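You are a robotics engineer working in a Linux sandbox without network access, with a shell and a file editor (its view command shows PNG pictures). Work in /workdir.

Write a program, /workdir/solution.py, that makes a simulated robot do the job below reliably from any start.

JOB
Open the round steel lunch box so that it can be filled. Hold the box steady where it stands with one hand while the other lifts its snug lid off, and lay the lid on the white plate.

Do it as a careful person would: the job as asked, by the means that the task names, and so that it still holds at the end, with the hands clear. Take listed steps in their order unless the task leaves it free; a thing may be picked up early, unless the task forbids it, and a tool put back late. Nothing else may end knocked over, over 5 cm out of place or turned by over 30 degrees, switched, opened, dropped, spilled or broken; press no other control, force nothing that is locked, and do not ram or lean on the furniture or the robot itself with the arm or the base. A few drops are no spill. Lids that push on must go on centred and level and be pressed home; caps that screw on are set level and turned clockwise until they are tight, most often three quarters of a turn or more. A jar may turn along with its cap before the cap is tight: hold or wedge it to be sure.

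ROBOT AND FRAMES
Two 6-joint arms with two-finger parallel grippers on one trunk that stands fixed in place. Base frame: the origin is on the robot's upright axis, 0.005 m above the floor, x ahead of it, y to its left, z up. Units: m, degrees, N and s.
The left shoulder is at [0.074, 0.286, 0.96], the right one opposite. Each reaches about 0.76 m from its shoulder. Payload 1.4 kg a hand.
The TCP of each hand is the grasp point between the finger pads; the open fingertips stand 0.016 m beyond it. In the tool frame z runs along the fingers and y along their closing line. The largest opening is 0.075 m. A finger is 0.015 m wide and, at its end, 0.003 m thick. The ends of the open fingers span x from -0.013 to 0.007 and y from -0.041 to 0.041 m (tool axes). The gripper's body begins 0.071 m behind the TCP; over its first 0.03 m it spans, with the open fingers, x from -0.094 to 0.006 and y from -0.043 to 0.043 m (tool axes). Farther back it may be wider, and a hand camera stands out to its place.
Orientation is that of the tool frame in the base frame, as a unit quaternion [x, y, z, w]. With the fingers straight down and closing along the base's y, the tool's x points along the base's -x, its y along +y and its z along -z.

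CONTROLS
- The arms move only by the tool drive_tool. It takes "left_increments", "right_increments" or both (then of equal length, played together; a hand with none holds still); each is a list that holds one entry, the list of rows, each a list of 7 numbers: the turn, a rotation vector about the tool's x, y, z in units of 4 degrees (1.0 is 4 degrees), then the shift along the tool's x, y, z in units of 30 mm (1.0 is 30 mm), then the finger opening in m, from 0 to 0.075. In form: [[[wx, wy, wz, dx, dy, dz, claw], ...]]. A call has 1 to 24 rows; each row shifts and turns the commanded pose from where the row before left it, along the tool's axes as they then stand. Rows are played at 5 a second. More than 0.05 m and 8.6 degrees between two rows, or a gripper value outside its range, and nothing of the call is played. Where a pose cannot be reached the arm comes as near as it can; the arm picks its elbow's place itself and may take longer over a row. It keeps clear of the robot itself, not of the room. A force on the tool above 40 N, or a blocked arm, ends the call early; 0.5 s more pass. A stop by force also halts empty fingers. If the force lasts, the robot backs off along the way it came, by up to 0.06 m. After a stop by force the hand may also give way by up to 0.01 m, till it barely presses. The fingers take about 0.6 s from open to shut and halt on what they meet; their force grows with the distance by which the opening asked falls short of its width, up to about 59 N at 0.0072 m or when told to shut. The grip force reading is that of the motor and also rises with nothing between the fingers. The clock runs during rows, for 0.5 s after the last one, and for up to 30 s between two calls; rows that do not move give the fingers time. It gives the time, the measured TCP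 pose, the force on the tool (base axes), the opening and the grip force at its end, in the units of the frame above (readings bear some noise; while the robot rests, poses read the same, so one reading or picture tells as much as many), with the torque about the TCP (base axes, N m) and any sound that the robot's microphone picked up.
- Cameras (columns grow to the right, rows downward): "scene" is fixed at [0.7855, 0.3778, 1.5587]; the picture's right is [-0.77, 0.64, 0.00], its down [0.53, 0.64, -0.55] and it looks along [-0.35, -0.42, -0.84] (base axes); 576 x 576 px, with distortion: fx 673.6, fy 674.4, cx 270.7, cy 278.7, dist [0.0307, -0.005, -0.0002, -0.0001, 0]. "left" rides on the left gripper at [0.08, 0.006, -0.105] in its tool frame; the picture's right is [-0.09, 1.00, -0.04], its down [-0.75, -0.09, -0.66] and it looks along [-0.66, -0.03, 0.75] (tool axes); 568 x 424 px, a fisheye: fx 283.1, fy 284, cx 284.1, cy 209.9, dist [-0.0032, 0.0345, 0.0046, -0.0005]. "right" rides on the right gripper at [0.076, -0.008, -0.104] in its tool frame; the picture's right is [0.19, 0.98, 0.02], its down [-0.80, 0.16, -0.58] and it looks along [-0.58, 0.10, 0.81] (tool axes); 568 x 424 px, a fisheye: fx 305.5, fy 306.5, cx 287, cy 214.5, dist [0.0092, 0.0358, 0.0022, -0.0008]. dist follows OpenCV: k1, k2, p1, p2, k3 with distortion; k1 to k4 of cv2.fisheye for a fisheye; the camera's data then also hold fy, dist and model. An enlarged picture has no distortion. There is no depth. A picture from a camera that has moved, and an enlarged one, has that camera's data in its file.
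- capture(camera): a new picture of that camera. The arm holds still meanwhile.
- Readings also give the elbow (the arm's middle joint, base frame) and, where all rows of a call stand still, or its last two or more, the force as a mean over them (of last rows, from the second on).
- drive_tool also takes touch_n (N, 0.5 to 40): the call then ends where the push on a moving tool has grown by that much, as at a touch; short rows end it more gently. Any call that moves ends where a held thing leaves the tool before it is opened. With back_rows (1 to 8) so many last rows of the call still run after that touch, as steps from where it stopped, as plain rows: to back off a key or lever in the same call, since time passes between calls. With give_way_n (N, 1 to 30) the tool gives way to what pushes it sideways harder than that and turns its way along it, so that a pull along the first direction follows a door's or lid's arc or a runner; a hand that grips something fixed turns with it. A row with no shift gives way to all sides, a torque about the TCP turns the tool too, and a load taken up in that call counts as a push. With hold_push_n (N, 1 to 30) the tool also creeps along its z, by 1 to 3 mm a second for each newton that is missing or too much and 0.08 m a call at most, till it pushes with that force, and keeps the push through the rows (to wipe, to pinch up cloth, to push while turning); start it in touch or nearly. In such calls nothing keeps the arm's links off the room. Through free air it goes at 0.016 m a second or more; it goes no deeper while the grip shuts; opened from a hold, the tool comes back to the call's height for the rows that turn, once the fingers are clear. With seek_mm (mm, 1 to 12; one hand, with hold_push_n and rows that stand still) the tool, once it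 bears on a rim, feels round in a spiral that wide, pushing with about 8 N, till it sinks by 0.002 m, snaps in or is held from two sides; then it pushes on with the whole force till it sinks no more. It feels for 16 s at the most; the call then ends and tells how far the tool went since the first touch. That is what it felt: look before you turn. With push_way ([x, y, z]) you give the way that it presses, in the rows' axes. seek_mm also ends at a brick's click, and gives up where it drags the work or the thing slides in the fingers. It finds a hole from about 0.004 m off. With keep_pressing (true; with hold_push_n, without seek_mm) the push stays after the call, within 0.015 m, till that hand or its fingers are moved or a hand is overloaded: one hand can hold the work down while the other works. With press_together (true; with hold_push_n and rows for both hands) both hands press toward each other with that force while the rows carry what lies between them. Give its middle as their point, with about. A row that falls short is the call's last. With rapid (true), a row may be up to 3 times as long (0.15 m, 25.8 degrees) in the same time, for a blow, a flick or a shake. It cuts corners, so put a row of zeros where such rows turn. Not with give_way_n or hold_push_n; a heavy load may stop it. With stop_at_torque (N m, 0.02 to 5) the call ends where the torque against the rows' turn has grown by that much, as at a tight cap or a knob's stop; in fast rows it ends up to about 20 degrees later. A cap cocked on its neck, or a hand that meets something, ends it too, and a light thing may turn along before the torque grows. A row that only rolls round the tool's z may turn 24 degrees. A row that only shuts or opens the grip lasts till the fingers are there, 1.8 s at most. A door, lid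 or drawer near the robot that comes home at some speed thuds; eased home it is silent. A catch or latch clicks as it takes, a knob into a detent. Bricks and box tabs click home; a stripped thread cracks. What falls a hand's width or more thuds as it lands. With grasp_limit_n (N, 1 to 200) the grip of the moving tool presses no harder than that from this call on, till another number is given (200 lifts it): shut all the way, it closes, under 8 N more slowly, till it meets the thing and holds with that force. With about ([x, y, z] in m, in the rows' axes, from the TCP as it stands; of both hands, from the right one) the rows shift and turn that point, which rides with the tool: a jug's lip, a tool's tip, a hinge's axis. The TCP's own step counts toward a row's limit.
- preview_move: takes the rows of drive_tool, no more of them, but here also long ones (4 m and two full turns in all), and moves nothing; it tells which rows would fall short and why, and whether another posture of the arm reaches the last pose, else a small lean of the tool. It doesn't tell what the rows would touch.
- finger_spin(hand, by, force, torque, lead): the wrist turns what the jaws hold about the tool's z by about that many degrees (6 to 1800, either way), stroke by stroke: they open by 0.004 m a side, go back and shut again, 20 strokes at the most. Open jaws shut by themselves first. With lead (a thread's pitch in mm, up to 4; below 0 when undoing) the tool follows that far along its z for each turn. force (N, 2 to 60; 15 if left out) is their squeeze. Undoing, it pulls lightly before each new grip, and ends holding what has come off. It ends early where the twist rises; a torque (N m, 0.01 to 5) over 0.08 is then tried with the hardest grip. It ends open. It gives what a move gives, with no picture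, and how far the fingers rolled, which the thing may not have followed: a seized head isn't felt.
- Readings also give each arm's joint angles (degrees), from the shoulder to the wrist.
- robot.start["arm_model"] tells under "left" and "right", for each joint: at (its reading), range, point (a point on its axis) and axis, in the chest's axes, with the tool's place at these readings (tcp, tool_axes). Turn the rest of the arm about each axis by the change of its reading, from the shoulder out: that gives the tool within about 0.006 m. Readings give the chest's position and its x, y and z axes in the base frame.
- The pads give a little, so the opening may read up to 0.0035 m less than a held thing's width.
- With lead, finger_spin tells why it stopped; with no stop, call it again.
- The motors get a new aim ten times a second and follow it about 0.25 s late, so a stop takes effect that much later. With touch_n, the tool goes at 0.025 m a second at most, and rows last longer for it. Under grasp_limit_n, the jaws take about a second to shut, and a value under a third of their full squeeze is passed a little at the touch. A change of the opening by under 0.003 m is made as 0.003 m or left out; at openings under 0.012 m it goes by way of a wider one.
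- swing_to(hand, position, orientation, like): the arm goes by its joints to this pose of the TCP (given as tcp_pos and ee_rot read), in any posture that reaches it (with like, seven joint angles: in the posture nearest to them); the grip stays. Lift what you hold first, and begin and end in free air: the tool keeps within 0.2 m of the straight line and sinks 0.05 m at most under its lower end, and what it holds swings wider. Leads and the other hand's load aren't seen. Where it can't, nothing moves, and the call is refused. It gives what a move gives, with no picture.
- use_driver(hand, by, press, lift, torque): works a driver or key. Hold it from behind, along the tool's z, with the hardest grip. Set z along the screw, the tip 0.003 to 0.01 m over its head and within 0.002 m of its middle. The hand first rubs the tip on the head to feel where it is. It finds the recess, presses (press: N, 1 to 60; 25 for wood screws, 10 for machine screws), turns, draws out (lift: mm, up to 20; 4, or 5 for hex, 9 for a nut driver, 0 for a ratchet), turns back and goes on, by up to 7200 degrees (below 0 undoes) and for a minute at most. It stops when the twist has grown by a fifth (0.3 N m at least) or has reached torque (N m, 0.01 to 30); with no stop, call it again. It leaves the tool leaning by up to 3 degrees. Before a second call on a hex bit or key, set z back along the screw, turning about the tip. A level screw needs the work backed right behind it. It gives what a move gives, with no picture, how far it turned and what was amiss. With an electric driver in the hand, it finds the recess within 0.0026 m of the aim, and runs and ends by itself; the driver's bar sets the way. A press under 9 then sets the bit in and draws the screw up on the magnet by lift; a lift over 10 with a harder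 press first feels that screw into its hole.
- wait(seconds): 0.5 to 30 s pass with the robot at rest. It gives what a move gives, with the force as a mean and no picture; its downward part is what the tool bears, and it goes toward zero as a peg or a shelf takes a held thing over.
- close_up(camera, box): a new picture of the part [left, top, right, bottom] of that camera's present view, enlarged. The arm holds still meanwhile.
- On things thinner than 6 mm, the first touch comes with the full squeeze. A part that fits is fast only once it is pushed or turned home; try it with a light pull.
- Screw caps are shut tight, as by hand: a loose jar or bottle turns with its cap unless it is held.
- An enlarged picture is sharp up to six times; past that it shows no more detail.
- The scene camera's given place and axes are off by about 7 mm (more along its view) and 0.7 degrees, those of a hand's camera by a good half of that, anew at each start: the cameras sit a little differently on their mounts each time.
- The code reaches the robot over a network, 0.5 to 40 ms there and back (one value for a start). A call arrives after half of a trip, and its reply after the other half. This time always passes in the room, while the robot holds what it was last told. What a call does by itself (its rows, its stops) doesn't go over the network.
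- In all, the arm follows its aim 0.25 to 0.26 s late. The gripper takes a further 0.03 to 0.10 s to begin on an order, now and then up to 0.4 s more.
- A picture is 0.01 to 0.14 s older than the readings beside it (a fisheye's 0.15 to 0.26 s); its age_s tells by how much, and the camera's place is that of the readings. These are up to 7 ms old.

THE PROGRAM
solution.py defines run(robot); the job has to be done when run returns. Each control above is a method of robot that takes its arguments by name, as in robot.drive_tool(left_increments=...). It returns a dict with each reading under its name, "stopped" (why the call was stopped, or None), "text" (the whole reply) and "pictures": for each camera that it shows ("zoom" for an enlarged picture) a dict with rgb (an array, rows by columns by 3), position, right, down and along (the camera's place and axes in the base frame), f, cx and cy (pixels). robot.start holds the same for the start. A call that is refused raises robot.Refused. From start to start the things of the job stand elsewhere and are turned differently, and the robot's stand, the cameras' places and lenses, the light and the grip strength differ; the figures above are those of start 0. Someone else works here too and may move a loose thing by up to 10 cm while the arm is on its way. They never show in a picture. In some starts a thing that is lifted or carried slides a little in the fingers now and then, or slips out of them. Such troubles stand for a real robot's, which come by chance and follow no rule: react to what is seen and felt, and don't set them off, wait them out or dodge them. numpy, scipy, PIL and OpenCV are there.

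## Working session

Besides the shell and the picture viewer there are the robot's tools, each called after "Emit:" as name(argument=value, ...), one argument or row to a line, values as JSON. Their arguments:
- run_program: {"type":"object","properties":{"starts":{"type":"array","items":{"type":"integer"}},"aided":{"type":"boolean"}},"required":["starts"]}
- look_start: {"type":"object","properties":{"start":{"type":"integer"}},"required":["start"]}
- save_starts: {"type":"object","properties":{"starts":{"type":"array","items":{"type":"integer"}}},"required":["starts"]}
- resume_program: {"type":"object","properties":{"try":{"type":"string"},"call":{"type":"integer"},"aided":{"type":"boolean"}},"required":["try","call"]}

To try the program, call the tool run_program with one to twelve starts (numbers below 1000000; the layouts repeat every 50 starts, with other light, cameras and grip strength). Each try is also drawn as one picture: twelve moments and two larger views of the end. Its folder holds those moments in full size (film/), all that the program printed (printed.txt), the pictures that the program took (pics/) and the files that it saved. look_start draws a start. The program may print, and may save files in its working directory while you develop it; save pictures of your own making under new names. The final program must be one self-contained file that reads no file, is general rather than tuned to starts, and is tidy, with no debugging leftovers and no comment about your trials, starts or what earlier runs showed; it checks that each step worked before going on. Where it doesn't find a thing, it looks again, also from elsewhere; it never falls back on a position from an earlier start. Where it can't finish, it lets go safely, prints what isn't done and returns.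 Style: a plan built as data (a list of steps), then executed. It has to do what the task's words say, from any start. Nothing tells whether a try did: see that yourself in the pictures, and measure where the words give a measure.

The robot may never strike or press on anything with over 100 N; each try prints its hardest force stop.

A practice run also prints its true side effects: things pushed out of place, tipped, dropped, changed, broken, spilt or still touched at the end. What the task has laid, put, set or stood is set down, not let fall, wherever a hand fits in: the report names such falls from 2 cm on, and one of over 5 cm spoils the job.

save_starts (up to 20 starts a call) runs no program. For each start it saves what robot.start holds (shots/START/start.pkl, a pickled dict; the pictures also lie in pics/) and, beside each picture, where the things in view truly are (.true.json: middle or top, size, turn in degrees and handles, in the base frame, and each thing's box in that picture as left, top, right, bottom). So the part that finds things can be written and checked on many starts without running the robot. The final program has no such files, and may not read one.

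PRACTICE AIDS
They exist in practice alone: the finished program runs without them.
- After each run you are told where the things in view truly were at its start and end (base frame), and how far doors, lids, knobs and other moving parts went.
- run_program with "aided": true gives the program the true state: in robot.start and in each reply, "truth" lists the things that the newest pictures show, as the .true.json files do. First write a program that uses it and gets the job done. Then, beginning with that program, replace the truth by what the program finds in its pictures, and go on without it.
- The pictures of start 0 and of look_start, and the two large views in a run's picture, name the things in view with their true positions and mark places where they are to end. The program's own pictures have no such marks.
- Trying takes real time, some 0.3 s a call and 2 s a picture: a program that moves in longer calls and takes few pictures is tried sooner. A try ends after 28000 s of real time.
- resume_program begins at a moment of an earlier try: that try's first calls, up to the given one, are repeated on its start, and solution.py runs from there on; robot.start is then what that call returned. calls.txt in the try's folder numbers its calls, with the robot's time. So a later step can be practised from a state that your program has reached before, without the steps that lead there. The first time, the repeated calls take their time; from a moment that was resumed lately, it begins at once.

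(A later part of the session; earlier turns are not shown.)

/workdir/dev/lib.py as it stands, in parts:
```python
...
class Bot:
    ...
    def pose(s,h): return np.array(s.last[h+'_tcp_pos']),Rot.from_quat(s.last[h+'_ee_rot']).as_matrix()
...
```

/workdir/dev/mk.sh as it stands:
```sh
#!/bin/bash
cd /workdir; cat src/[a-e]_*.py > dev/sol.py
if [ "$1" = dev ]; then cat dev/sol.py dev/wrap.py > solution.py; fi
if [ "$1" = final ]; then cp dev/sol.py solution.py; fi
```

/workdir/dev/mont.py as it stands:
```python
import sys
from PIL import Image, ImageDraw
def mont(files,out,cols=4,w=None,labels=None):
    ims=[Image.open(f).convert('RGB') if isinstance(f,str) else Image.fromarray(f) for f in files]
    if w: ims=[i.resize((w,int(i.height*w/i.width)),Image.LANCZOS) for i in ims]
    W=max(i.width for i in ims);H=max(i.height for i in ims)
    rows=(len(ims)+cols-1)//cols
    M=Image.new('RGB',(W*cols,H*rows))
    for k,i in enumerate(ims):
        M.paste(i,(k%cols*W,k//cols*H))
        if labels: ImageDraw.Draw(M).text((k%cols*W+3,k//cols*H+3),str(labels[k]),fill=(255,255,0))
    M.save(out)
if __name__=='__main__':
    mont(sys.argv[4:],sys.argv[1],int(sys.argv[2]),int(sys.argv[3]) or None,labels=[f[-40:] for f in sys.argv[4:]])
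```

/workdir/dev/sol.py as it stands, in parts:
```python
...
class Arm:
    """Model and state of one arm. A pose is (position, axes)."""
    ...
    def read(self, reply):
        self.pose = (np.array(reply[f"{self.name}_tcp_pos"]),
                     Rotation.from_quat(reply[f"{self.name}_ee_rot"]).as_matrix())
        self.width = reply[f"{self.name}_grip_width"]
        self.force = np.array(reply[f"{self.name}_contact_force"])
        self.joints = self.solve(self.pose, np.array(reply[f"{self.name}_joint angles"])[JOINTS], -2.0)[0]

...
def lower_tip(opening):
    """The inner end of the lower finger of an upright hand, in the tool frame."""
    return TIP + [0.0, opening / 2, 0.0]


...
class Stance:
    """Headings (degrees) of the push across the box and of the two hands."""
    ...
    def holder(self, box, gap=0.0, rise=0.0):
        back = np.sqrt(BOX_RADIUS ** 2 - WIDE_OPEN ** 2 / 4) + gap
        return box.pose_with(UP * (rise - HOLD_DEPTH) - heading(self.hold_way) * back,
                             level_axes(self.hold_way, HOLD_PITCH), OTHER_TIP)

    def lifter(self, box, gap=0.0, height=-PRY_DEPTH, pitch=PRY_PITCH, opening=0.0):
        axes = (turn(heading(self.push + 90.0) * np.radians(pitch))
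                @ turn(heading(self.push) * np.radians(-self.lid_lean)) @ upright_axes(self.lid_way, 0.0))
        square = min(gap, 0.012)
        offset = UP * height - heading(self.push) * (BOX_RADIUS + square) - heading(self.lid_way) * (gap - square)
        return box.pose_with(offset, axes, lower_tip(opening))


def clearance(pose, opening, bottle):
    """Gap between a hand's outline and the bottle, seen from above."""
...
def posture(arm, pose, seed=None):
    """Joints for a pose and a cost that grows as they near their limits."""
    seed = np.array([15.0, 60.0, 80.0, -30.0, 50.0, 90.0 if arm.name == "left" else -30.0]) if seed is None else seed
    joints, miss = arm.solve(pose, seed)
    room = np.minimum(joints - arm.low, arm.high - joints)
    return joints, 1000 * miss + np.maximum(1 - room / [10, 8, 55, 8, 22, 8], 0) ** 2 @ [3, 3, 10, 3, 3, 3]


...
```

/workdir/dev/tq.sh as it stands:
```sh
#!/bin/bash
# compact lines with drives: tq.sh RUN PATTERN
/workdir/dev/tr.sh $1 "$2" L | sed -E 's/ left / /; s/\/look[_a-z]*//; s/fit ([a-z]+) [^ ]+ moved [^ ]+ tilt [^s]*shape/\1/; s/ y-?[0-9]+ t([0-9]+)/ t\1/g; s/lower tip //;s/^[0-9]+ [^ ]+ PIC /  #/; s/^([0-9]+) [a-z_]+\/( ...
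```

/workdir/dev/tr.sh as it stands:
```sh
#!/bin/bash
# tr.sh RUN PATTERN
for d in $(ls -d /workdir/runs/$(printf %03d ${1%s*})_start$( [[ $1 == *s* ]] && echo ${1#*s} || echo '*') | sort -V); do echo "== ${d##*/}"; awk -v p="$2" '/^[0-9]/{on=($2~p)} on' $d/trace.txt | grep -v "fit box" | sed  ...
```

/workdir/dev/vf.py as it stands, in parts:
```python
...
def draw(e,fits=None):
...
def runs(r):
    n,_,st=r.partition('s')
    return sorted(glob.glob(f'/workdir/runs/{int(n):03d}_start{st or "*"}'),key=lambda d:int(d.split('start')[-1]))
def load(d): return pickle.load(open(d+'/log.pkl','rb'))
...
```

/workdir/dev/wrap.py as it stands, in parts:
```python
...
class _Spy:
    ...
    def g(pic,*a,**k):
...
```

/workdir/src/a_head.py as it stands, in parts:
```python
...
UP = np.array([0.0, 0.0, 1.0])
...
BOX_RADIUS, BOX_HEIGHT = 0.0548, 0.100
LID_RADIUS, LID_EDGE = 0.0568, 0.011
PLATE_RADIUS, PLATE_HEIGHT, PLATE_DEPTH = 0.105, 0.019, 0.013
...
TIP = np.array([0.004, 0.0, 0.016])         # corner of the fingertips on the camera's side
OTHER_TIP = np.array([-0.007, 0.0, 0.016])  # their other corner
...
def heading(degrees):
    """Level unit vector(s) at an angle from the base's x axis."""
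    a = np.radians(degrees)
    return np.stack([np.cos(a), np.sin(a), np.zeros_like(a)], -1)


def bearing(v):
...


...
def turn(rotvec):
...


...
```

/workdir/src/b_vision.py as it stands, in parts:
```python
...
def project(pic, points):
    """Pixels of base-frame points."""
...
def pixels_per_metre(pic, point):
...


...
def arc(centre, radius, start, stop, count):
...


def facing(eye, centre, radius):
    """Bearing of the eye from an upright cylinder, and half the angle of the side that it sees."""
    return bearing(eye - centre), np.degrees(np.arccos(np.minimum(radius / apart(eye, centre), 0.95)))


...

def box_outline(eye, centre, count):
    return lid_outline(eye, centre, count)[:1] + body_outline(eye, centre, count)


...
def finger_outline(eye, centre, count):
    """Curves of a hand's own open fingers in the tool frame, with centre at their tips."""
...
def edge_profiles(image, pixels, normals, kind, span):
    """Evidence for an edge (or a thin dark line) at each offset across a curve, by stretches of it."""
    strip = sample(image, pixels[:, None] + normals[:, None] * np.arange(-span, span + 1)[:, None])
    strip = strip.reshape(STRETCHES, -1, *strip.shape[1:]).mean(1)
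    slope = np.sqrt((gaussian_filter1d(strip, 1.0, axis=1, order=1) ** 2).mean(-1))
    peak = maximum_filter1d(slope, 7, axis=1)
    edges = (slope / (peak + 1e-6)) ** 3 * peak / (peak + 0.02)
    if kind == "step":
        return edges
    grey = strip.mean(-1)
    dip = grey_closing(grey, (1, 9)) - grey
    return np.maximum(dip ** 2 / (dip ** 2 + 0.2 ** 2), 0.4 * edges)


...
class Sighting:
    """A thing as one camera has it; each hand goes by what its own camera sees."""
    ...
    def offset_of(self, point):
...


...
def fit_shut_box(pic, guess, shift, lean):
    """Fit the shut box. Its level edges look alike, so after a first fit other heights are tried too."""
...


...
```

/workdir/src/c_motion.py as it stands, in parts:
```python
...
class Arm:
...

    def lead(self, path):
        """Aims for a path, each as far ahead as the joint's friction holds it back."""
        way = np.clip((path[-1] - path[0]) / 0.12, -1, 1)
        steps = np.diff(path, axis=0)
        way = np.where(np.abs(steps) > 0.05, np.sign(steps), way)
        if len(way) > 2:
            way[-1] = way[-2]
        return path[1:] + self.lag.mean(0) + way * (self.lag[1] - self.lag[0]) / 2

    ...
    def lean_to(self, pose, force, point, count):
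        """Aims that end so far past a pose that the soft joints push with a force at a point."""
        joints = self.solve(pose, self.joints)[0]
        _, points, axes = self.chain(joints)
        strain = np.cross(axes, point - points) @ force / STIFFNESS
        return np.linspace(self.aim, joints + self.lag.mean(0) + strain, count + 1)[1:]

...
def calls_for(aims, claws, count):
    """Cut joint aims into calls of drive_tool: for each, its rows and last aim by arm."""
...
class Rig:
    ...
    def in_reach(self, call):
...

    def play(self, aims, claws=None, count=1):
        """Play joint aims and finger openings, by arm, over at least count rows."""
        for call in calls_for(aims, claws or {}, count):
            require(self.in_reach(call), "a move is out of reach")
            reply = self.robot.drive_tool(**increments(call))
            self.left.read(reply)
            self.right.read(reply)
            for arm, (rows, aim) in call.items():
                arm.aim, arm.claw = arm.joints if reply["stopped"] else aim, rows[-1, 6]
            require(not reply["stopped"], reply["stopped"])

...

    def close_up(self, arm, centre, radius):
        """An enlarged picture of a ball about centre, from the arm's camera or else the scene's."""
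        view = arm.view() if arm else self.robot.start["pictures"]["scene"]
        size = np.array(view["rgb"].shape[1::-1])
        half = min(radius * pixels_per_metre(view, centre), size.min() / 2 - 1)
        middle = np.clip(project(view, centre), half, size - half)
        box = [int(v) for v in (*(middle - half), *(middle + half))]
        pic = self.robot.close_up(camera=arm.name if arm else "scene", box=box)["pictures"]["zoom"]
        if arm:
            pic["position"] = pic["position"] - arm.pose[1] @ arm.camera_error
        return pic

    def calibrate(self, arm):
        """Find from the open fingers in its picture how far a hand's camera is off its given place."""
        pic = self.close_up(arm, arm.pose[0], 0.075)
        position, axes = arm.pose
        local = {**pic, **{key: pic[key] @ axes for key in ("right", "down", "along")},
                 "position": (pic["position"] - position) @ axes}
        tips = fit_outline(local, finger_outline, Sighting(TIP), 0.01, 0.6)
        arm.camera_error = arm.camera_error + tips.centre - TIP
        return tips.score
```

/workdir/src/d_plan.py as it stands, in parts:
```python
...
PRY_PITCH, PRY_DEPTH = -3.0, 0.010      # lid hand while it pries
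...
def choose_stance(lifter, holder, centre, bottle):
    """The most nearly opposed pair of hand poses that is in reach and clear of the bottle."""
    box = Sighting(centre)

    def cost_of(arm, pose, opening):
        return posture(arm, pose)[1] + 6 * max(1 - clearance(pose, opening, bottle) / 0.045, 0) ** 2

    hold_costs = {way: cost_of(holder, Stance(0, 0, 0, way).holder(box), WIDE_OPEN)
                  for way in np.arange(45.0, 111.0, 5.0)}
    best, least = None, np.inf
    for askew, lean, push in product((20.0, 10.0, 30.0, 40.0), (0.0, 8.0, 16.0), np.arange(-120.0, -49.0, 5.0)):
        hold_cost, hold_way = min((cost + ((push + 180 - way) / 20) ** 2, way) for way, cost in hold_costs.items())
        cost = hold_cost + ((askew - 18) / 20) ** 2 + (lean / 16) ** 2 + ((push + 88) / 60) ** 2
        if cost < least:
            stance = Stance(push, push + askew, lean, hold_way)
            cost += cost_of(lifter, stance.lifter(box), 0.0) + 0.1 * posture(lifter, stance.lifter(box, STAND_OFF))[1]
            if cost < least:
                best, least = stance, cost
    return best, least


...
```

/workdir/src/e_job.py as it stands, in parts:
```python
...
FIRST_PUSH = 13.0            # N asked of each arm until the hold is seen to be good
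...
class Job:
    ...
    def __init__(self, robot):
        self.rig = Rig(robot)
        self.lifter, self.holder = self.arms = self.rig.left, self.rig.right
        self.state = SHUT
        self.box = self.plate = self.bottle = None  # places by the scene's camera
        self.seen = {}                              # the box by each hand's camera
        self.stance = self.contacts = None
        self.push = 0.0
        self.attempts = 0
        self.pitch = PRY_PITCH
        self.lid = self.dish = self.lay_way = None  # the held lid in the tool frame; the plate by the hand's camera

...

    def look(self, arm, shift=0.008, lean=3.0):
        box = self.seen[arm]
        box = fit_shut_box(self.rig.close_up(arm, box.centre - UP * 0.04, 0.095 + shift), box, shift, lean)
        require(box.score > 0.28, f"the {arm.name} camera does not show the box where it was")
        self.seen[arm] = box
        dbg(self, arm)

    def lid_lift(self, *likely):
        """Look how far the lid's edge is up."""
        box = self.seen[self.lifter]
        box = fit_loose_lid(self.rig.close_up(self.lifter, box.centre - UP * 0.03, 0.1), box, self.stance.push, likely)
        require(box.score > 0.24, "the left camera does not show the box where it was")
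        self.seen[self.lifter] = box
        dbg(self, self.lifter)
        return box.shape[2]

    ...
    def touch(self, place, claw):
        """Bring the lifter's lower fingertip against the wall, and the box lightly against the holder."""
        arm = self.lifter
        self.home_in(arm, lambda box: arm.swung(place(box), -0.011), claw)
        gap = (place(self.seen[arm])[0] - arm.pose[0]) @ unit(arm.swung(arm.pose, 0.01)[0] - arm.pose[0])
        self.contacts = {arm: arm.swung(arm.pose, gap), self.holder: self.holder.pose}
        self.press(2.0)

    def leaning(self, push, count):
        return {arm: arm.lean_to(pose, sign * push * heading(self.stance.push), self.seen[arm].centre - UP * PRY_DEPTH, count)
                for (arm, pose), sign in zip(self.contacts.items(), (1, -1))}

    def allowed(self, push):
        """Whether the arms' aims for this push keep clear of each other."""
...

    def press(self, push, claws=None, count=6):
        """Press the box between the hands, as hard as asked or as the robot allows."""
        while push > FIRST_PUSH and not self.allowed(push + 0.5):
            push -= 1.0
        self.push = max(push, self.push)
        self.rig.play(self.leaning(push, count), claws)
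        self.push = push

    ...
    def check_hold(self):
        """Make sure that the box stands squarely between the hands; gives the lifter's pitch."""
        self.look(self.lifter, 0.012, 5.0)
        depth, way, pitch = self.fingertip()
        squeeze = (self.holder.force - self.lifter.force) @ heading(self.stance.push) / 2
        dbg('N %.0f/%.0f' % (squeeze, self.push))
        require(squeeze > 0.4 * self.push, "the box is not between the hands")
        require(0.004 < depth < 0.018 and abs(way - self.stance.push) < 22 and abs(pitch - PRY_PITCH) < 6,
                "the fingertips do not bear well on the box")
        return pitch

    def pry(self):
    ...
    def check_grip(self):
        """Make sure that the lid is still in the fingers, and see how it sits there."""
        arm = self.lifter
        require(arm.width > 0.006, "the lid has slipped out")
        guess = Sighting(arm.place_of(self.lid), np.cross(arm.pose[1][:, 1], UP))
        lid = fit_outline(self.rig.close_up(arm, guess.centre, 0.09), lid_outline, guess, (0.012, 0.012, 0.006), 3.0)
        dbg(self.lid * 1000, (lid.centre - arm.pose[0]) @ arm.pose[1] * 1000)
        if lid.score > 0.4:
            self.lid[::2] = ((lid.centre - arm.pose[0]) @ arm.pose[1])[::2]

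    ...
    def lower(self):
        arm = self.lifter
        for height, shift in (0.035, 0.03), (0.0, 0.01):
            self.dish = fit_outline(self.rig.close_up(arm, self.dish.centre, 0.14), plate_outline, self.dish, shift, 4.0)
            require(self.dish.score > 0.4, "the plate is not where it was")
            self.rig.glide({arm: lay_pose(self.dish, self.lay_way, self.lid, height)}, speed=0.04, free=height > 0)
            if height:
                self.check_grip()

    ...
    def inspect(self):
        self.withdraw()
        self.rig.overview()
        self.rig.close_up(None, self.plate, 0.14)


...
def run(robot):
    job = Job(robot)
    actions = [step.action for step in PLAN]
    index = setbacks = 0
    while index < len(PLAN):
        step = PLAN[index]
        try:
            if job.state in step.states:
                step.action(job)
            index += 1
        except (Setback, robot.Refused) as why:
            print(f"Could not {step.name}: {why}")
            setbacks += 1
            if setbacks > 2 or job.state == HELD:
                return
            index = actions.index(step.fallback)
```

View /workdir/dev/m1.png

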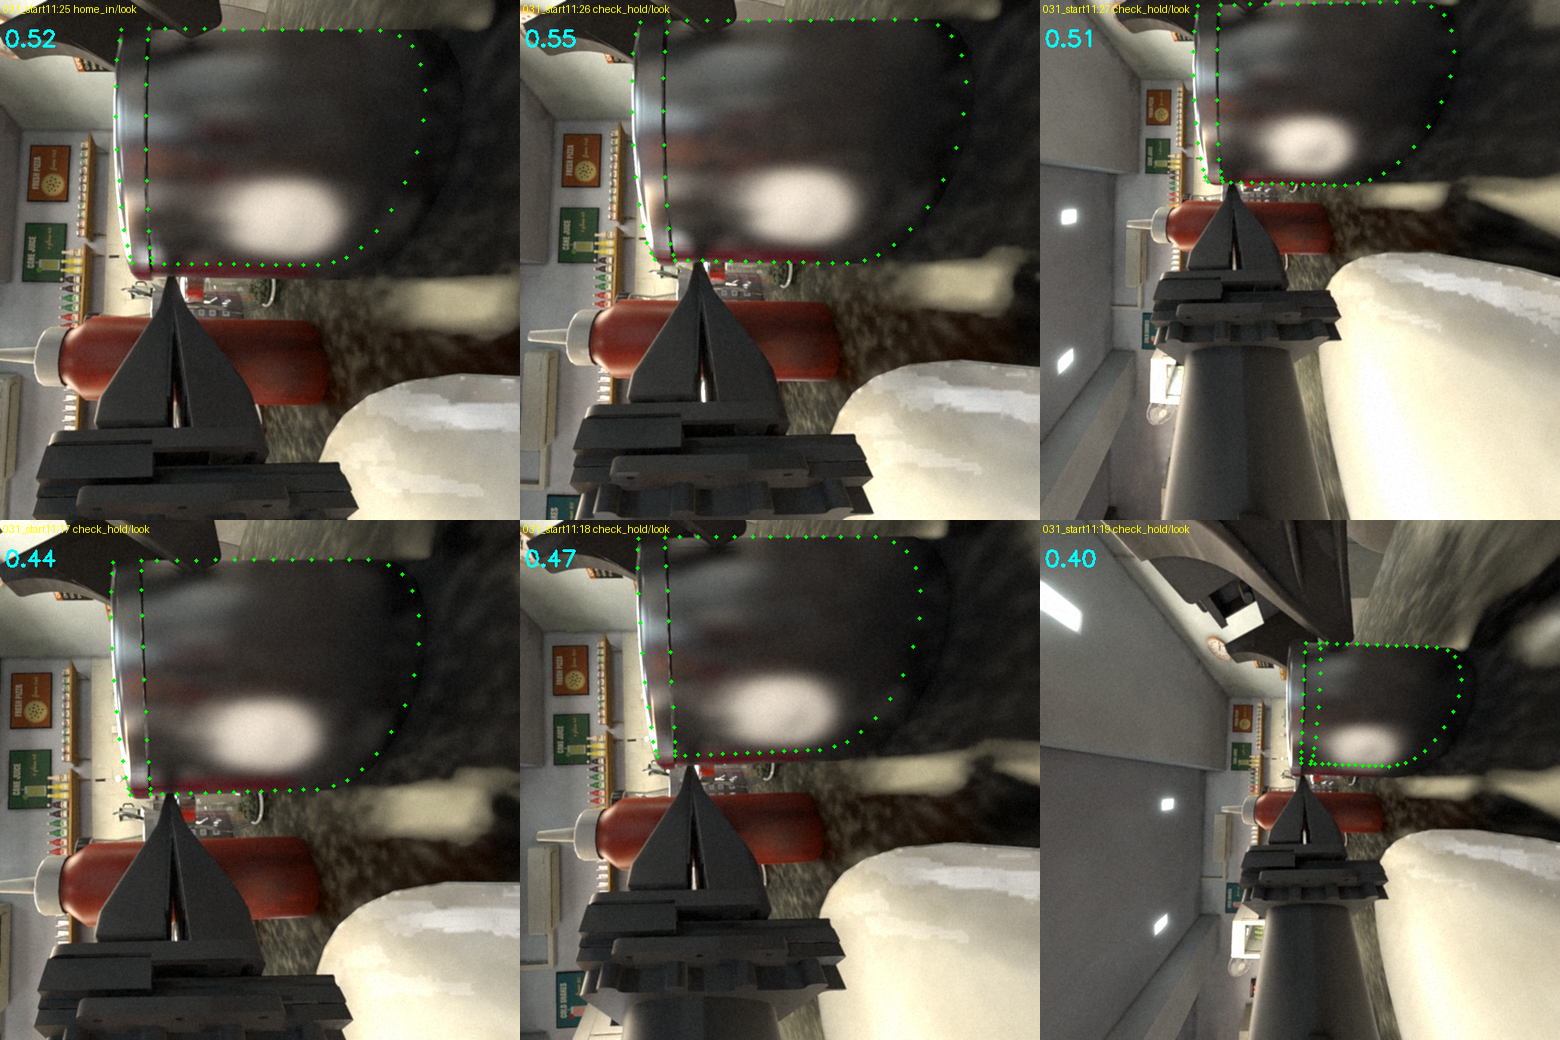

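```bash
cd /workdir && python3 - <<'E'
import sys;sys.path.insert(0,'dev')
from vf import *
L=load(runs('31s11')[0])
for i in (17,18,19,23,25,26,27):
    e=L[i];pic=e['pic'];r=e['fits'][-1][3]
    A=turn(r['tilt'])
    P=np.vstack([arc(np.zeros(3),0.055,0,360,90),arc(-UP*0.1,0.055,0,360,90)])@A.T+r['centre']
    u=project(pic,P)
    print(i,pic['rgb'].shape,round(pic['f']),e['truth']['steel lunch box'].get('box'),e['truth']['lunch box lid'].get('box'),u.min(0).round(),u.max(0).round())
print(e['truth']['steel lunch box'])
E
for f in dev/t5.py dev/t6.py dev/t7.py dev/t13.py; do echo "## $f"; cat $f | head -30; done
```

```text
17 (568, 568, 3) 282 None None [155.  42.] [465. 300.]
18 (568, 568, 3) 239 None None [159.  17.] [444. 258.]
19 (568, 568, 3) 132 None None [293. 134.] [464. 269.]
23 (568, 568, 3) 356 None None [152. 150.] [426. 464.]
25 (568, 568, 3) 289 None None [160.  30.] [471. 290.]
26 (568, 568, 3) 269 None None [158.  20.] [495. 288.]
27 (568, 568, 3) 169 None None [194.   1.] [459. 202.]
{'name': 'steel lunch box', 'centre': [0.704, -0.044, 0.799], 'size': [0.11, 0.11, 0.1], 'yaw': -6.0, 'tilt': 0, 'foot_top_z': [0.749, 0.85]}
## dev/t5.py
import sys,time; sys.path.insert(0,'dev')
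from vf import *
np.set_printoptions(precision=1,suppress=True,linewidth=160)
P=[]
for d in runs('17'):
    L=load(d)
    for h,I in(('left',(2,4)),('right',(3,5))):
        e=L[I[1]];p=np.array(e['read'][h+'_tcp_pos']);R=Rotation.from_quat(e['read'][h+'_ee_rot']).as_matrix()
        pic={**e['pic'],'position':(L[I[0]]['pic']['position']-p)@R,**{k:e['pic'][k]@R for k in('right','down','along')}}
        P.append(pic)
err={0:[0,4.2,-2.4],2:[6.8,2.2,-7.5],4:[2,-1,2.2]}
ims=[]
for i,e in err.items():
    pic=P[i]
    for sd in(1,-1):
        z,x=np.meshgrid(np.linspace(-0.06,0.02,480),np.linspace(-0.05,0.03,480))
        im=sample(pic['rgb'],project(pic,np.stack([x,np.full(x.shape,sd*0.035),z],-1)+np.array(e)/1000))
        im=(255*(im/255.)**0.6).astype(np.uint8)
        for k in range(0,480,60):
            for j in range(0,480,60): cv2.circle(im,(j,k),2,(0,255,0) if (j,k)!=(360,300) else (255,255,0),-1)
        ims.append(im)
mont(ims,'dev/m1.png',3,480)
pickle.dump(P,open('dev/fing.pkl','wb'))
## dev/t6.py
import sys,time; sys.path.insert(0,'dev')
from vf import *
np.set_printoptions(precision=1,suppress=True,linewidth=160)
E=[np.array([[4,1.8,15],[4,4.9,-4],[4,6.4,-11],[4,18.5,-40]])/1000,np.array([[4,0,12],[4.5,0,3],[10,0,-52]])/1000,np.array([[-8,0,16],[-20.5,0,0],[-38.5,0,-30]])/1000]
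def mk(E):
    def finger_outline(eye,centre,count):
        out=[]
        for e in E:
            z=np.linspace(e[-1,2],e[0,2],count)
            p=np.stack([np.interp(z,e[::-1,2],e[::-1,k]) for k in range(3)],-1)+[0,0.035,0]-TIP
            out+=[(p*[1,s,1],1.0,'step') for s in(1,-1)]
        return out
    return finger_outline
P=pickle.load(open('dev/fing.pkl','rb'));IM=[cv2.GaussianBlur(log_image(p),(0,0),0.7) for p in P]
def sc(e,F):
    tot=0
    for pic,im,(c,t,_) in zip(P,IM,F):
        for p,_,_ in mk([e])(0,0,60):
            u=project(pic,p@turn(t).T+c);n=normals_of(u)
            g=np.abs(sample(im,(u+n)[None])-sample(im,(u-n)[None])).mean(-1);tot+=(g/(g+0.3)).mean()
    return tot
for it in range(3):
    F=[fit_outline(pic,mk(E),TIP,0.009,0.6) for pic in P]
    for e in E:
        for rep in range(2):
          for k in range(len(e)):
            D=np.arange(-0.002,0.00201,0.0001)
            def f(d): q=e.copy();q[k,1]+=d;return sc(q,F)
            e[k,1]+=max(D,key=f)
    print([(e*1000).round(1).tolist() for e in E])
## dev/t7.py
import sys,os,re
sys.path.insert(0,os.path.dirname(__file__))
from vf import *
from multiprocessing import Pool
def job(a):
    d,i=a;e=load(d)[i];name,kw,g,r=e['fits'][-1]
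    s=fit_loose_lid(e['pic'],Sighting(g['centre'],g['tilt']),kw['way'],(0,.005,.01))
    T=e['truth'];dl=(np.array(T['lunch box lid']['centre'])-T['steel lunch box']['centre'])*1000
    return f"{d.split('/')[-1]}:{i} true {dl.round()} t{T['lunch box lid']['tilt']}/{T['steel lunch box']['tilt']} fit {(s.shape*1000).round(1)} {s.score:.2f}"
if __name__=='__main__':
    J=[(d,i) for a in sys.argv[1:] for d in runs(a) for i,e in enumerate(load(d)) if e['fits'] and e['fits'][-1][0]=='loose_outline']
    print('\n'.join(Pool(2).map(job,J)))
## dev/t13.py
import sys,os,re
sys.path.insert(0,os.path.dirname(__file__))
from vf import *
np.set_printoptions(precision=2,suppress=True,linewidth=170)
R=[d for a in sys.argv[1:] for d in runs(a)]
S=pickle.load(open(f'/workdir/shots/11/start.pkl','rb'))
A={n:Arm(S,n) for n in('left','right')}
def jac(a,q):
    (p,_),P,D=a.chain(q);return np.vstack([np.cross(D,p-P).T,D.T])*np.pi/180
seqs=[]
for d in R:
    if d.endswith('27_start5'): continue
    tags={int(l.split()[0]):l.split()[1] for l in open(d+'/trace.txt') if l[0].isdigit()}
    for nm in A:
        seqs.append((nm,[(jac(A[nm],q1),q1-q0,aims[-1]-q1) for n,name,q0,aims,q1,r in pickle.load(open(d+'/j.pkl','rb')) if name==nm and tags[n] in('close_in','hover') and not r][:-1]))
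def report(E,lab):
    print(lab,*[f"{n} {np.sqrt((np.array([e for m,e in E if m==n])**2).mean(0))*1000}" for n in A])
E=[]
for nm,seq in seqs:
    lag=np.array([-FRICTION_LAG,FRICTION_LAG])
    for i,(J,dq,l) in enumerate(seq):
        m=np.abs(dq)>.12;w=np.sign(dq);pred=np.where(w>0,lag[1],lag[0])
        if i:E.append((nm,J[:3]@((l-pred)*m)))
        for j in np.flatnonzero(m): s=int(w[j]>0);lag[s,j]+=.4*(w[j]*np.clip(w[j]*l[j],-.3,2.2)-lag[s,j])
report(E,'old')
for sb,sf,sn,qn in product((.002,.005),(.35,),(.2,.35,.6),(0,.01)):
  E=[];B=[]
  for nm,seq in seqs:
    x=np.r_[np.zeros(6),FRICTION_LAG];P=np.diag(np.r_[[sb]*3,[.006]*3,sf*FRICTION_LAG]**2)
    for i,(J,dq,l) in enumerate(seq):
```

```bash
cd /workdir && cat > dev/b1.py <<'E'
# refit left-camera box pictures offline; prints radius of the fingertip from the fitted axis
import sys,os,re
sys.path.insert(0,os.path.dirname(__file__))
from vf import *
from multiprocessing import Pool
def job(a):
    d,i=a;e=load(d)[i];name,kw,g,r=e['fits'][-1]
    s=fit_shut_box(e['pic'],Sighting(g['centre'],g['tilt']),0.012,5.0)
    h=e['cam'];p=np.array(e['read'][h+'_tcp_pos']);R=Rotation.from_quat(e['read'][h+'_ee_rot']).as_matrix()
    tip=p+R@(lower_tip(e['read'][h+'_grip_width']) if h=='left' else OTHER_TIP)
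    f=lambda s:(lambda o:'r%.0f z%.1f a%.0f s%.2f'%(np.hypot(*o[:2])*1000,o[2]*1000,bearing(-o),s.score))(s.offset_of(tip))
    return f"{d.split('/')[-1][1:].replace('_start','s')}:{i} {f(Sighting(**r))} -> {f(s)}",draw(e,[(name,kw,g,vars(s))])
if __name__=='__main__':
    J=[(d,i) for a in sys.argv[2:] for d in runs(a) for i,e in enumerate(load(d)) if e['fits'] and e['fits'][-1][0]=='box_outline' and re.search(sys.argv[1],e['tag']+' '+e['cam'])]
    R=Pool(2).map(job,J)
    print('\n'.join(r[0] for r in R))
    mont([r[1] for r in R][:24],'/workdir/dev/m1.png',6 if len(R)>12 else 4,260 if len(R)>12 else 390,labels=[r[0].split()[0] for r in R])
E
python3 - <<'E'
import re
s=open('/workdir/src/b_vision.py').read()
s=s.replace("""    slope = np.sqrt((gaussian_filter1d(strip, 1.0, axis=1, order=1) ** 2).mean(-1))
""","""    slope = np.abs(gaussian_filter1d(strip.mean(-1), 1.0, axis=1, order=1))
""")
open('/workdir/src/b_vision.py','w').write(s)
E
bash dev/mk.sh; python3 dev/b1.py check_hold 31
```

```text
31s1:10 r57 z-14.4 a-83 s0.59 -> r57 z-14.3 a-83 s0.59
31s1:11 r56 z-13.7 a-81 s0.57 -> r56 z-13.7 a-81 s0.57
31s5:9 r56 z-10.2 a-83 s0.53 -> r55 z-10.1 a-83 s0.53
31s5:10 r55 z-9.7 a-81 s0.53 -> r56 z-9.7 a-81 s0.53
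31s8:10 r56 z-9.1 a-103 s0.56 -> r56 z-8.9 a-103 s0.58
31s8:11 r56 z-8.4 a-108 s0.59 -> r56 z-8.4 a-108 s0.59
31s8:12 r56 z-8.5 a-108 s0.58 -> r56 z-8.4 a-108 s0.58
31s11:9 r56 z-13.5 a-85 s0.46 -> r56 z-13.5 a-85 s0.46
31s11:17 r56 z-9.9 a-89 s0.44 -> r56 z-10.0 a-89 s0.44
31s11:18 r61 z-9.0 a-94 s0.47 -> r56 z-8.4 a-100 s0.42
31s11:19 r69 z8.8 a-92 s0.40 -> r68 z-0.7 a-91 s0.40
31s11:26 r56 z-12.3 a-95 s0.55 -> r56 z-12.4 a-95 s0.54
31s11:27 r57 z-6.3 a-107 s0.51 -> r57 z-6.3 a-107 s0.51
```

```bash
cd /workdir && python3 - <<'E'
import sys;sys.path.insert(0,'dev')
from vf import *
np.set_printoptions(precision=0,suppress=True,linewidth=170)
S=pickle.load(open(f'/workdir/shots/11/start.pkl','rb'));L,R=Arm(S,'left'),Arm(S,'right')
LAY=pickle.load(open('dev/layouts.pkl','rb'))
for k in (11,5):
  c,p,b=LAY[k];B=Sighting(c);print(k,c*1000,b*1000)
  for w in (60,65,70,75): print(' hold',w,posture(R,Stance(0,0,0,w).holder(B))[0],'clr %.0f'%(1000*clearance(Stance(0,0,0,w).holder(B),.075,b)))
  for push,way in((-80,-40),(-80,-45),(-80,-50),(-75,-45),(-75,-50),(-70,-40),(-70,-45),(-70,-50),(-85,-50),(-90,-50)):
    st=Stance(push,way,0,65);q=posture(L,st.lifter(B))[0]
    print(' ',push,way,q,'clr %.0f'%(1000*clearance(st.lifter(B),0,b)))
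E
```

```text
11 [717. -53. 849.] [760.  45. 745.]
 hold 60 [  8.  67.  57.  -4.  42. -24.] clr 123
 hold 65 [  7.  72.  46.   6.  37. -29.] clr 126
 hold 70 [  6.  85.  20.  25.  32. -35.] clr 125
 hold 75 [  5.  91.   7.  34.  29. -39.] clr 122
  -80 -40 [ 15.  86.  55. -54.  65.  93.] clr 30
  -80 -45 [ 14.  89.  48. -50.  59.  93.] clr 26
  -80 -50 [ 13.  94.  37. -44.  53.  93.] clr 22
  -75 -45 [ 14.  88.  51. -52.  59.  93.] clr 31
  -75 -50 [ 13.  92.  41. -47.  53.  93.] clr 27
  -70 -40 [ 16.  84.  60. -57.  66.  93.] clr 39
  -70 -45 [ 14.  87.  53. -53.  59.  93.] clr 35
  -70 -50 [ 13.  91.  44. -49.  53.  93.] clr 31
  -85 -50 [ 13.  97.  31. -41.  53.  94.] clr 17
  -90 -50 [ 13. 100.  23. -37.  53.  94.] clr 13
5 [705. -54. 855.] [770.  85. 745.]
 hold 60 [  8.  63.  64.  -7.  42. -24.] clr 169
 hold 65 [  7.  68.  54.   3.  37. -29.] clr 172
 hold 70 [  6.  75.  39.  16.  32. -35.] clr 169
 hold 75 [  5.  85.  18.  32.  29. -41.] clr 166
  -80 -40 [ 16.  82.  63. -57.  66.  93.] clr 55
  -80 -45 [ 14.  85.  56. -54.  59.  93.] clr 48
  -80 -50 [ 13.  88.  48. -50.  53.  93.] clr 40
  -75 -45 [ 15.  84.  59. -55.  60.  93.] clr 52
  -75 -50 [ 13.  87.  51. -52.  53.  93.] clr 44
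  -70 -40 [ 16.  80.  66. -60.  66.  93.] clr 64
  -70 -45 [ 15.  83.  61. -57.  60.  93.] clr 57
  -70 -50 [ 14.  86.  54. -53.  54.  93.] clr 46
  -85 -50 [ 13.  90.  45. -48.  53.  94.] clr 36
  -90 -50 [ 13.  91.  41. -45.  53.  94.] clr 31
```

```bash
cd /workdir && python3 - <<'E'
def sub(f,a,b,n=1):
    s=open(f).read(); assert s.count(a)>=1,(f,a); open(f,'w').write(s.replace(a,b))
open('dev/ed.py','w').write('''def sub(f,a,b):
    f='/workdir/'+f
    s=open(f).read(); assert s.count(a)==1,(f,a,s.count(a)); open(f,'w').write(s.replace(a,b))
A,B,C,D,E='src/a_head.py','src/b_vision.py','src/c_motion.py','src/d_plan.py','src/e_job.py'
''')
E
python3 - <<'X'
import sys;sys.path.insert(0,'/workdir/dev')
from ed import *
sub(C,'''    def lead(self, path):
        """Aims for a path, each as far ahead as the joint's friction holds it back."""
''','''    def ahead(self, way):
        """How far each joint's aim must lead it for a move one way (-1), the other (1), or none."""
        return self.lag.mean(0) + way * (self.lag[1] - self.lag[0]) / 2

    def lead(self, path):
        """Aims for a path, each as far ahead as the joint's friction holds it back."""
''')
sub(C,"return path[1:] + self.lag.mean(0) + way * (self.lag[1] - self.lag[0]) / 2","return path[1:] + self.ahead(way)")
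sub(C,"        return np.linspace(self.aim, joints + self.lag.mean(0) + strain, count + 1)[1:]",
"""        way = np.clip((joints - self.joints) / 0.5, -1, 1)
        return np.linspace(self.aim, joints + self.ahead(way) + strain, count + 1)[1:]""")
sub(C,'''    def close_up(self, arm, centre, radius):
        """An enlarged picture of a ball about centre, from the arm's camera or else the scene's."""
        view = arm.view() if arm else self.robot.start["pictures"]["scene"]
        size = np.array(view["rgb"].shape[1::-1])
        half = min(radius * pixels_per_metre(view, centre), size.min() / 2 - 1)
        middle = np.clip(project(view, centre), half, size - half)
''','''    def close_up(self, arm, points, margin):
        """An enlarged picture of the points and a margin (m), from the arm's camera or else the scene's."""
        view = arm.view() if arm else self.robot.start["pictures"]["scene"]
        size = np.array(view["rgb"].shape[1::-1])
        pixels, more = project(view, points), margin * pixels_per_metre(view, points.mean(0))
        low, high = np.clip([pixels.min(0) - more, pixels.max(0) + more], 0, size)
        half = np.maximum((high - low) / 2, 40)
        middle = np.clip((low + high) / 2, half, size - half)
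''')
sub(C,'''        pic = self.close_up(arm, arm.pose[0], 0.075)
        position, axes = arm.pose
''','''        position, axes = arm.pose
        fingers = np.vstack([points for points, *_ in finger_outline(None, TIP, 2)])
        pic = self.close_up(arm, position + fingers @ axes.T, 0.015)
''')
sub(B,'''def facing(eye''','''def drum(centre, radius, low=0.0, high=0.0):
    """Points round both ends of an upright cylinder."""
    return np.vstack([arc(centre + UP * height, radius, 0.0, 360.0, 37) for height in (low, high)])


def facing(eye''')
sub(E,"self.rig.close_up(arm, box.centre - UP * 0.04, 0.095 + shift)","self.picture_of_box(arm, shift)")
sub(E,"self.rig.close_up(self.lifter, box.centre - UP * 0.03, 0.1)","self.picture_of_box(self.lifter, 0.016)")
sub(E,'''    def look(self, arm,''','''    def picture_of_box(self, arm, shift):
        return self.rig.close_up(arm, drum(self.seen[arm].centre, LID_RADIUS, -BOX_HEIGHT, LID_EDGE), 0.008 + shift)

    def look(self, arm,''')
sub(E,"self.rig.close_up(arm, guess.centre, 0.09)","self.rig.close_up(arm, drum(guess.centre, LID_RADIUS), 0.04)")
sub(E,"self.rig.close_up(arm, self.dish.centre, 0.14)","self.rig.close_up(arm, drum(self.dish.centre, PLATE_RADIUS), 0.035)")
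sub(E,"self.rig.close_up(None, self.plate, 0.14)","self.rig.close_up(None, drum(self.plate, PLATE_RADIUS), 0.035)")
sub(E,"        self.push = 0.0\n        self.attempts = 0\n        self.pitch = PRY_PITCH\n","        self.push = self.push_way = 0.0\n        self.attempts = 0\n")
sub(E,"        self.press(2.0)\n","        self.push_way = self.stance.push\n        self.press(2.0)\n")
sub(E,"sign * push * heading(self.stance.push)","sign * push * heading(self.push_way)")
sub(E,'''        while push > FIRST_PUSH and not self.allowed(push + 0.5):
            push -= 1.0
''','''        most = max(self.push, FIRST_PUSH)
        while most < push and self.allowed(most + 2.5):
            most += 2.0
        push = min(push, most)
        while push > FIRST_PUSH and not (self.allowed(push + 0.5) and self.rig.can_play(self.leaning(push, count), claws)):
            push -= 1.0
''')
sub(C,'''    def play(self, aims''','''    def can_play(self, aims, claws=None):
        return self.in_reach(calls_for(aims, claws or {}, 1)[0])

    def play(self, aims''')
sub(E,'''                "the fingertips do not bear well on the box")
''','''                "the fingertips do not bear well on the box")
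        self.push_way = way
''')
sub(D,"product((20.0, 10.0, 30.0, 40.0)","product((20.0, 10.0, 30.0, 35.0)")
sub(D,"((askew - 18) / 20) ** 2","((askew - 18) / 14) ** 2")
sub(D,"((push + 180 - way) / 20) ** 2","((push + 180 - way) / 24) ** 2")
sub(E,"setbacks > 2","setbacks > 4")
X
bash dev/mk.sh dev; python3 dev/t14.py
```

```text
11 [717. -53.] -75 -45 0 65 4.7 elb 51 46 clr 31
5 [705. -54.] -80 -50 0 65 3.2 elb 48 54 clr 40
22 [688. -39.] -70 -50 0 70 3.6 elb 62 53 clr 31
20 [675.  49.] -80 -60 0 70 1.7 elb 54 52 clr 105
2 [672.  19.] -80 -60 0 75 1.6 elb 54 46 clr 56
9 [665.  55.] -85 -65 0 70 1.4 elb 49 57 clr 40
26 [662.  12.] -85 -65 0 75 1.0 elb 48 53 clr 73
19 [ 656. -114.] -80 -60 0 75 1.4 elb 49 55 clr 111
23 [653. -73.] -80 -60 0 75 1.1 elb 57 60 clr 126
1 [ 646. -147.] -80 -60 0 75 1.5 elb 47 55 clr 86
4 [634. -73.] -85 -65 0 80 0.4 elb 59 56 clr 97
13 [622. -61.] -90 -70 0 80 0.2 elb 55 64 clr 42
3 [620. -35.] -85 -65 0 85 0.5 elb 68 50 clr 37
18 [613.  69.] -85 -65 0 85 0.3 elb 76 51 clr 70
```

Emit:
run_program(
  starts=[11,22,2,9,20,19],
  aided=true,
)

```text
start 11: the program ran to its end; ended at 156 s after 248 calls; force stops 0; side effects: none; picture: runs/032_start11/film.png
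truly, at the start (base frame, m): steel lunch box middle [0.717, -0.053, 0.799], turned 0.0 degrees; snack plate middle [0.614, 0.139, 0.759], turned -4.0 degrees
truly, at the end (base frame, m): steel lunch box middle [0.71, -0.046, 0.799], turned -2.0 degrees; snack plate middle [0.614, 0.139, 0.759], turned -4.0 degrees; lunch box lid middle [0.71, -0.046, 0.858], turned -2.0 degrees; ketchup bottle middle [0.758, 0.058, 0.829], turned -2.0 degrees; nozzle cap middle [0.758, 0.058, 0.936], turned -2.0 degrees; jar cap middle [0.824, 0.001, 0.823], turned -122.0 degrees; oregano jar middle [0.824, 0.001, 0.78], turned -122.0 degrees; jar cap middle [0.86, 0.139, 0.823], turned 61.0 degrees; chilli flakes jar middle [0.86, 0.139, 0.78], turned 61.0 degrees; fork middle [0.92, 0.057, 0.833], turned 149.0 degrees; spoon middle [0.944, 0.015, 0.833], turned -90.0 degrees; cutlery holder middle [0.944, 0.042, 0.807], turned 10.0 degrees; spoon middle [0.968, 0.056, 0.833], turned 30.0 degrees; fan of folded napkins middle [1.026, 0.094, 0.81], turned 91.0 degrees; napkin holder middle [1.034, 0.071, 0.79], turned 91.0 degrees; fan of folded napkins middle [1.042, 0.048, 0.815], turned 91.0 degrees
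Could not pry the lid loose: the lid has not come up
Could not pry the lid loose: the lid has not come up
Could not pry the lid loose: the lid has not come up
Could not pry the lid loose: the lid has not come up
Could not hold the box: the left hand does not get to its place by the box

start 22: the program ran to its end; ended at 89 s after 103 calls; force stops 0; side effects: none; picture: runs/032_start22/film.png
truly, at the start (base frame, m): steel lunch box middle [0.688, -0.039, 0.791], turned 80.0 degrees; snack plate middle [0.506, 0.218, 0.75], turned 4.0 degrees; lunch box lid middle [0.688, -0.039, 0.849], turned 80.0 degrees; nozzle cap middle [0.726, 0.071, 0.928], turned -60.0 degrees
truly, at the end (base frame, m): steel lunch box middle [0.694, -0.035, 0.791], turned 89.0 degrees; snack plate middle [0.506, 0.218, 0.75], turned 4.0 degrees; lunch box lid middle [0.505, 0.218, 0.752], turned 86.0 degrees; nozzle cap middle [0.726, 0.071, 0.928], turned -60.0 degrees

start 2: the program ran to its end; ended at 171 s after 279 calls; force stops 0; side effects: tiffin is still touched; picture: runs/032_start2/film.png
truly, at the start (base frame, m): steel lunch box middle [0.672, 0.019, 0.786], turned -105.0 degrees; snack plate middle [0.542, 0.228, 0.746], turned 4.0 degrees; lunch box lid middle [0.672, 0.019, 0.844], turned -105.0 degrees
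truly, at the end (base frame, m): steel lunch box middle [0.671, 0.01, 0.786], turned -105.0 degrees; snack plate middle [0.542, 0.228, 0.746], turned 4.0 degrees; lunch box lid middle [0.67, 0.006, 0.843], turned -102.0 degrees; ketchup bottle middle [0.776, 0.114, 0.816], turned -26.0 degrees; nozzle cap middle [0.776, 0.114, 0.923], turned -26.0 degrees; jar cap middle [0.825, 0.046, 0.81], turned -145.0 degrees; oregano jar middle [0.825, 0.046, 0.767], turned -145.0 degrees; jar cap middle [0.86, 0.197, 0.81], turned 54.0 degrees; chilli flakes jar middle [0.86, 0.197, 0.767], turned 54.0 degrees; fork middle [0.929, 0.121, 0.82], turned 143.0 degrees; spoon middle [0.948, 0.077, 0.82], turned -96.0 degrees; cutlery holder middle [0.951, 0.104, 0.794], turned 4.0 degrees; spoon middle [0.976, 0.115, 0.82], turned 24.0 degrees; fan of folded napkins middle [1.036, 0.132, 0.797], turned 94.0 degrees; napkin holder middle [1.046, 0.11, 0.776], turned 94.0 degrees; fan of folded napkins middle [1.055, 0.087, 0.802], turned 94.0 degrees
Could not get a finger under the lid: the fingertip has not lifted the lid's edge
Could not hold the box: the fingertips do not bear well on the box
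Could not pry the lid loose: the lid has not come up
Could not get a finger under the lid: the fingertip has not lifted the lid's edge
Could not hold the box: the fingertips do not bear well on the box

start 9: the program ran to its end; ended at 83 s after 103 calls; force stops 0; side effects: none; picture: runs/032_start9/film.png
truly, at the start (base frame, m): steel lunch box middle [0.665, 0.055, 0.803], turned 179.0 degrees; snack plate middle [0.555, 0.229, 0.762], turned 2.0 degrees; lunch box lid middle [0.665, 0.055, 0.861], turned 179.0 degrees
truly, at the end (base frame, m): steel lunch box middle [0.664, 0.057, 0.803], turned 180.0 degrees; snack plate middle [0.555, 0.229, 0.762], turned 2.0 degrees; lunch box lid middle [0.554, 0.226, 0.764], turned -148.0 degrees

start 20: the program ran to its end; ended at 83 s after 101 calls; force stops 0; side effects: none; picture: runs/032_start20/film.png
truly, at the start (base frame, m): steel lunch box middle [0.675, 0.049, 0.794], turned 174.0 degrees; snack plate middle [0.548, 0.28, 0.754], turned 7.0 degrees; lunch box lid middle [0.675, 0.049, 0.852], turned 174.0 degrees
truly, at the end (base frame, m): steel lunch box middle [0.675, 0.05, 0.794], turned 175.0 degrees; snack plate middle [0.548, 0.28, 0.754], turned 7.0 degrees; lunch box lid middle [0.548, 0.28, 0.755], turned -157.0 degrees

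start 19: the program ran to its end; ended at 181 s after 246 calls; force stops 0; side effects: tiffin is still touched; picture: runs/032_start19/film.png
truly, at the start (base frame, m): steel lunch box middle [0.656, -0.114, 0.795], turned 134.0 degrees; snack plate middle [0.575, 0.103, 0.754], turned -6.0 degrees; lunch box lid middle [0.656, -0.114, 0.853], turned 134.0 degrees
truly, at the end (base frame, m): steel lunch box middle [0.655, -0.111, 0.795], turned 131.0 degrees; snack plate middle [0.574, 0.102, 0.754], turned -8.0 degrees; ketchup bottle middle [0.808, -0.02, 0.825], turned -53.0 degrees; nozzle cap middle [0.808, -0.02, 0.932], turned -53.0 degrees; jar cap middle [0.867, -0.149, 0.818], turned 144.0 degrees; oregano jar middle [0.867, -0.149, 0.776], turned 144.0 degrees; lunch box lid middle [0.448, 0.062, 0.761], turned -86.0 degrees; jar cap middle [0.894, -0.014, 0.818], turned 93.0 degrees; chilli flakes jar middle [0.894, -0.014, 0.776], turned 93.0 degrees; fork middle [0.937, -0.07, 0.829], turned 133.0 degrees; spoon middle [0.948, -0.117, 0.828], turned -107.0 degrees; cutlery holder middle [0.956, -0.091, 0.802], turned -6.0 degrees; spoon middle [0.982, -0.085, 0.828], turned 14.0 degrees; fan of folded napkins middle [1.045, -0.078, 0.805], turned 84.0 degrees; napkin holder middle [1.05, -0.102, 0.785], turned 84.0 degrees; fan of folded napkins middle [1.056, -0.125, 0.81], turned 84.0 degrees
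Could not get a finger under the lid: the fingertip has not lifted the lid's edge
Could not hold the box: the left hand does not get to its place by the box
Could not put the hands on both sides of the box: the right camera does not show the box where it was
Could not put the hands on both sides of the box: the right camera does not show the box where it was
Could not pry the lid loose: the lid has not come up
```

```bash
cd /workdir && python3 dev/sm.py 32; dev/tq.sh 32s19 'pry|slip|hold/press' | cut -c1-220 | head -14;  dev/tq.sh 32s2 'pry|slip|hold/press' | cut -c1-220 | head -24
```

```text
2: -80/-60/0/70 N12/13 N22/27 lift -2,-1,7 0.45 z-12.7 lift -2,2,0 0.41 z-0.4 N11/13 N23/27 N25/27 N11/13 N22/27 lift -1,-3,-1 0.41 z-12.0 lift -1,-4,-1 0.41 z-12.0 N10/13 N23/27 lift -1,-3,3 0.44 z-14.1 lift 0,-4,6 0.43 z-14.1 lift -1,-8,4 0.50 z8.9 N13/13 min 0.34
9: -85/-65/0/75 N10/13 N23/27 N23/27 lift -2,-3,5 0.51 z-16.7 lift -7,-8,11 0.36 z12.1 L0.52(-3,5,-2) P0.70 L0.63(1,-2,-4) P0.44 min 0.46
11: -70/-40/0/65 N9/13 N17/19 N18/19 lift 2,-2,0 0.47 z-14.8 lift 0,-1,-0 0.48 z-18.9 N13/13 N13/19 lift -2,1,-0 0.47 z-16.6 lift -1,0,0 0.49 z-20.6 N10/13 N15/19 lift 3,2,-0 0.47 z-17.0 lift 3,1,-0 0.47 z-20.7 N10/13 N16/19 lift 3,0,-0 0.47 z-20.2 lift 3,1,-0 0.46 z-24.2 min 0.41
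19: -80/-60/0/75 N10/13 N21/27 lift 0,1,5 0.53 z-11.1 lift -1,1,0 0.36 z8.9 -80/-60/0/75 -80/-60/0/75 N12/13 N24/29 N23/28 lift 6,-5,-0 0.35 z-10.5 lift 6,-5,-2 0.38 z-11.8 min 0.29
20: -80/-60/0/70 N11/13 N20/23 lift -0,1,6 0.44 z-9.7 lift 3,-2,9 0.38 z8.4 GRIP12.0 L0.54(-3,4,-0) P0.53 L0.63(-1,-1,-1) P0.53 min 0.5
22: -70/-50/0/70 N11/13 N20/25 lift -1,0,0 0.42 z-13.7 lift 2,-3,4 0.45 z-15.6 lift -3,-0,9 0.41 z8.5 GRIP12.0 L0.48(5,6,-4) P0.70 L0.53(-8,1,-1) P0.59 min 0.42
== 032_start19
41 press L 631,-50,851 F 4,10,-3 w0.0 g35 
53 press L 629,-57,852 F 8,21,-5 w0.0 g35 
60 press L 631,-55,859 F 8,20,-4 w14.1 g0 
63 relax L 631,-55,859 F 8,20,-5 w14.1 g0 
67 slip_under t46 L 632,-24,853 F 7,-2,-4 w14.1 g0 
89 slip_under t61 L 633,-59,892 F -4,2,1 w38.1 g0 
213 press L 629,-47,840 F -1,10,-0 w0.0 g35 
227 press L 625,-53,842 F 5,22,-2 w0.0 g34 
235 press L 627,-53,843 F 5,23,-5 w0.0 g35 
240 press L 627,-52,850 F 8,19,-6 w13.3 g0 
245 press L 626,-53,851 F 4,22,-4 w17.0 g0 
== 032_start2
25 press L 654,77,821 F -2,13,-1 w0.0 g40 
37 press L 652,71,823 F 6,22,-6 w0.0 g40 
44 press L 656,72,831 F 10,20,-8 w16.7 g0 
47 relax L 656,72,830 F 5,22,-5 w16.7 g0 
51 slip_under t36 L 653,100,826 F 4,-1,-4 w16.9 g0 
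69 slip_under t49 L 655,73,857 F -2,3,1 w31.9 g1 
91 press L 654,76,821 F -6,12,2 w0.0 g39 
104 press L 653,70,823 F 1,21,-4 w0.0 g39 
111 press L 654,71,822 F -13,25,7 w0.0 g39 
137 press L 654,74,822 F -6,12,1 w0.0 g39 
150 press L 652,68,823 F -6,23,1 w0.0 g39 
157 press L 655,69,830 F 0,22,-5 w14.6 g0 
162 press L 655,68,832 F 4,22,-6 w18.6 g0 
194 press L 656,73,822 F 6,10,-3 w0.0 g35 
207 press L 653,67,822 F 3,22,-5 w0.0 g35 
215 press L 656,67,829 F 5,20,-4 w15.0 g0 
220 press L 657,67,831 F 4,21,-5 w18.8 g0 
223 relax L 657,67,831 F 3,22,-4 w18.8 g0 
227 slip_under t136 L 657,94,832 F 12,-2,-7 w19.0 g0 
253 slip_under t153 L 658,67,865 F -9,4,2 w35.9 g0 
278 press L 656,69,814 F -11,13,5 w0.0 g36 
```

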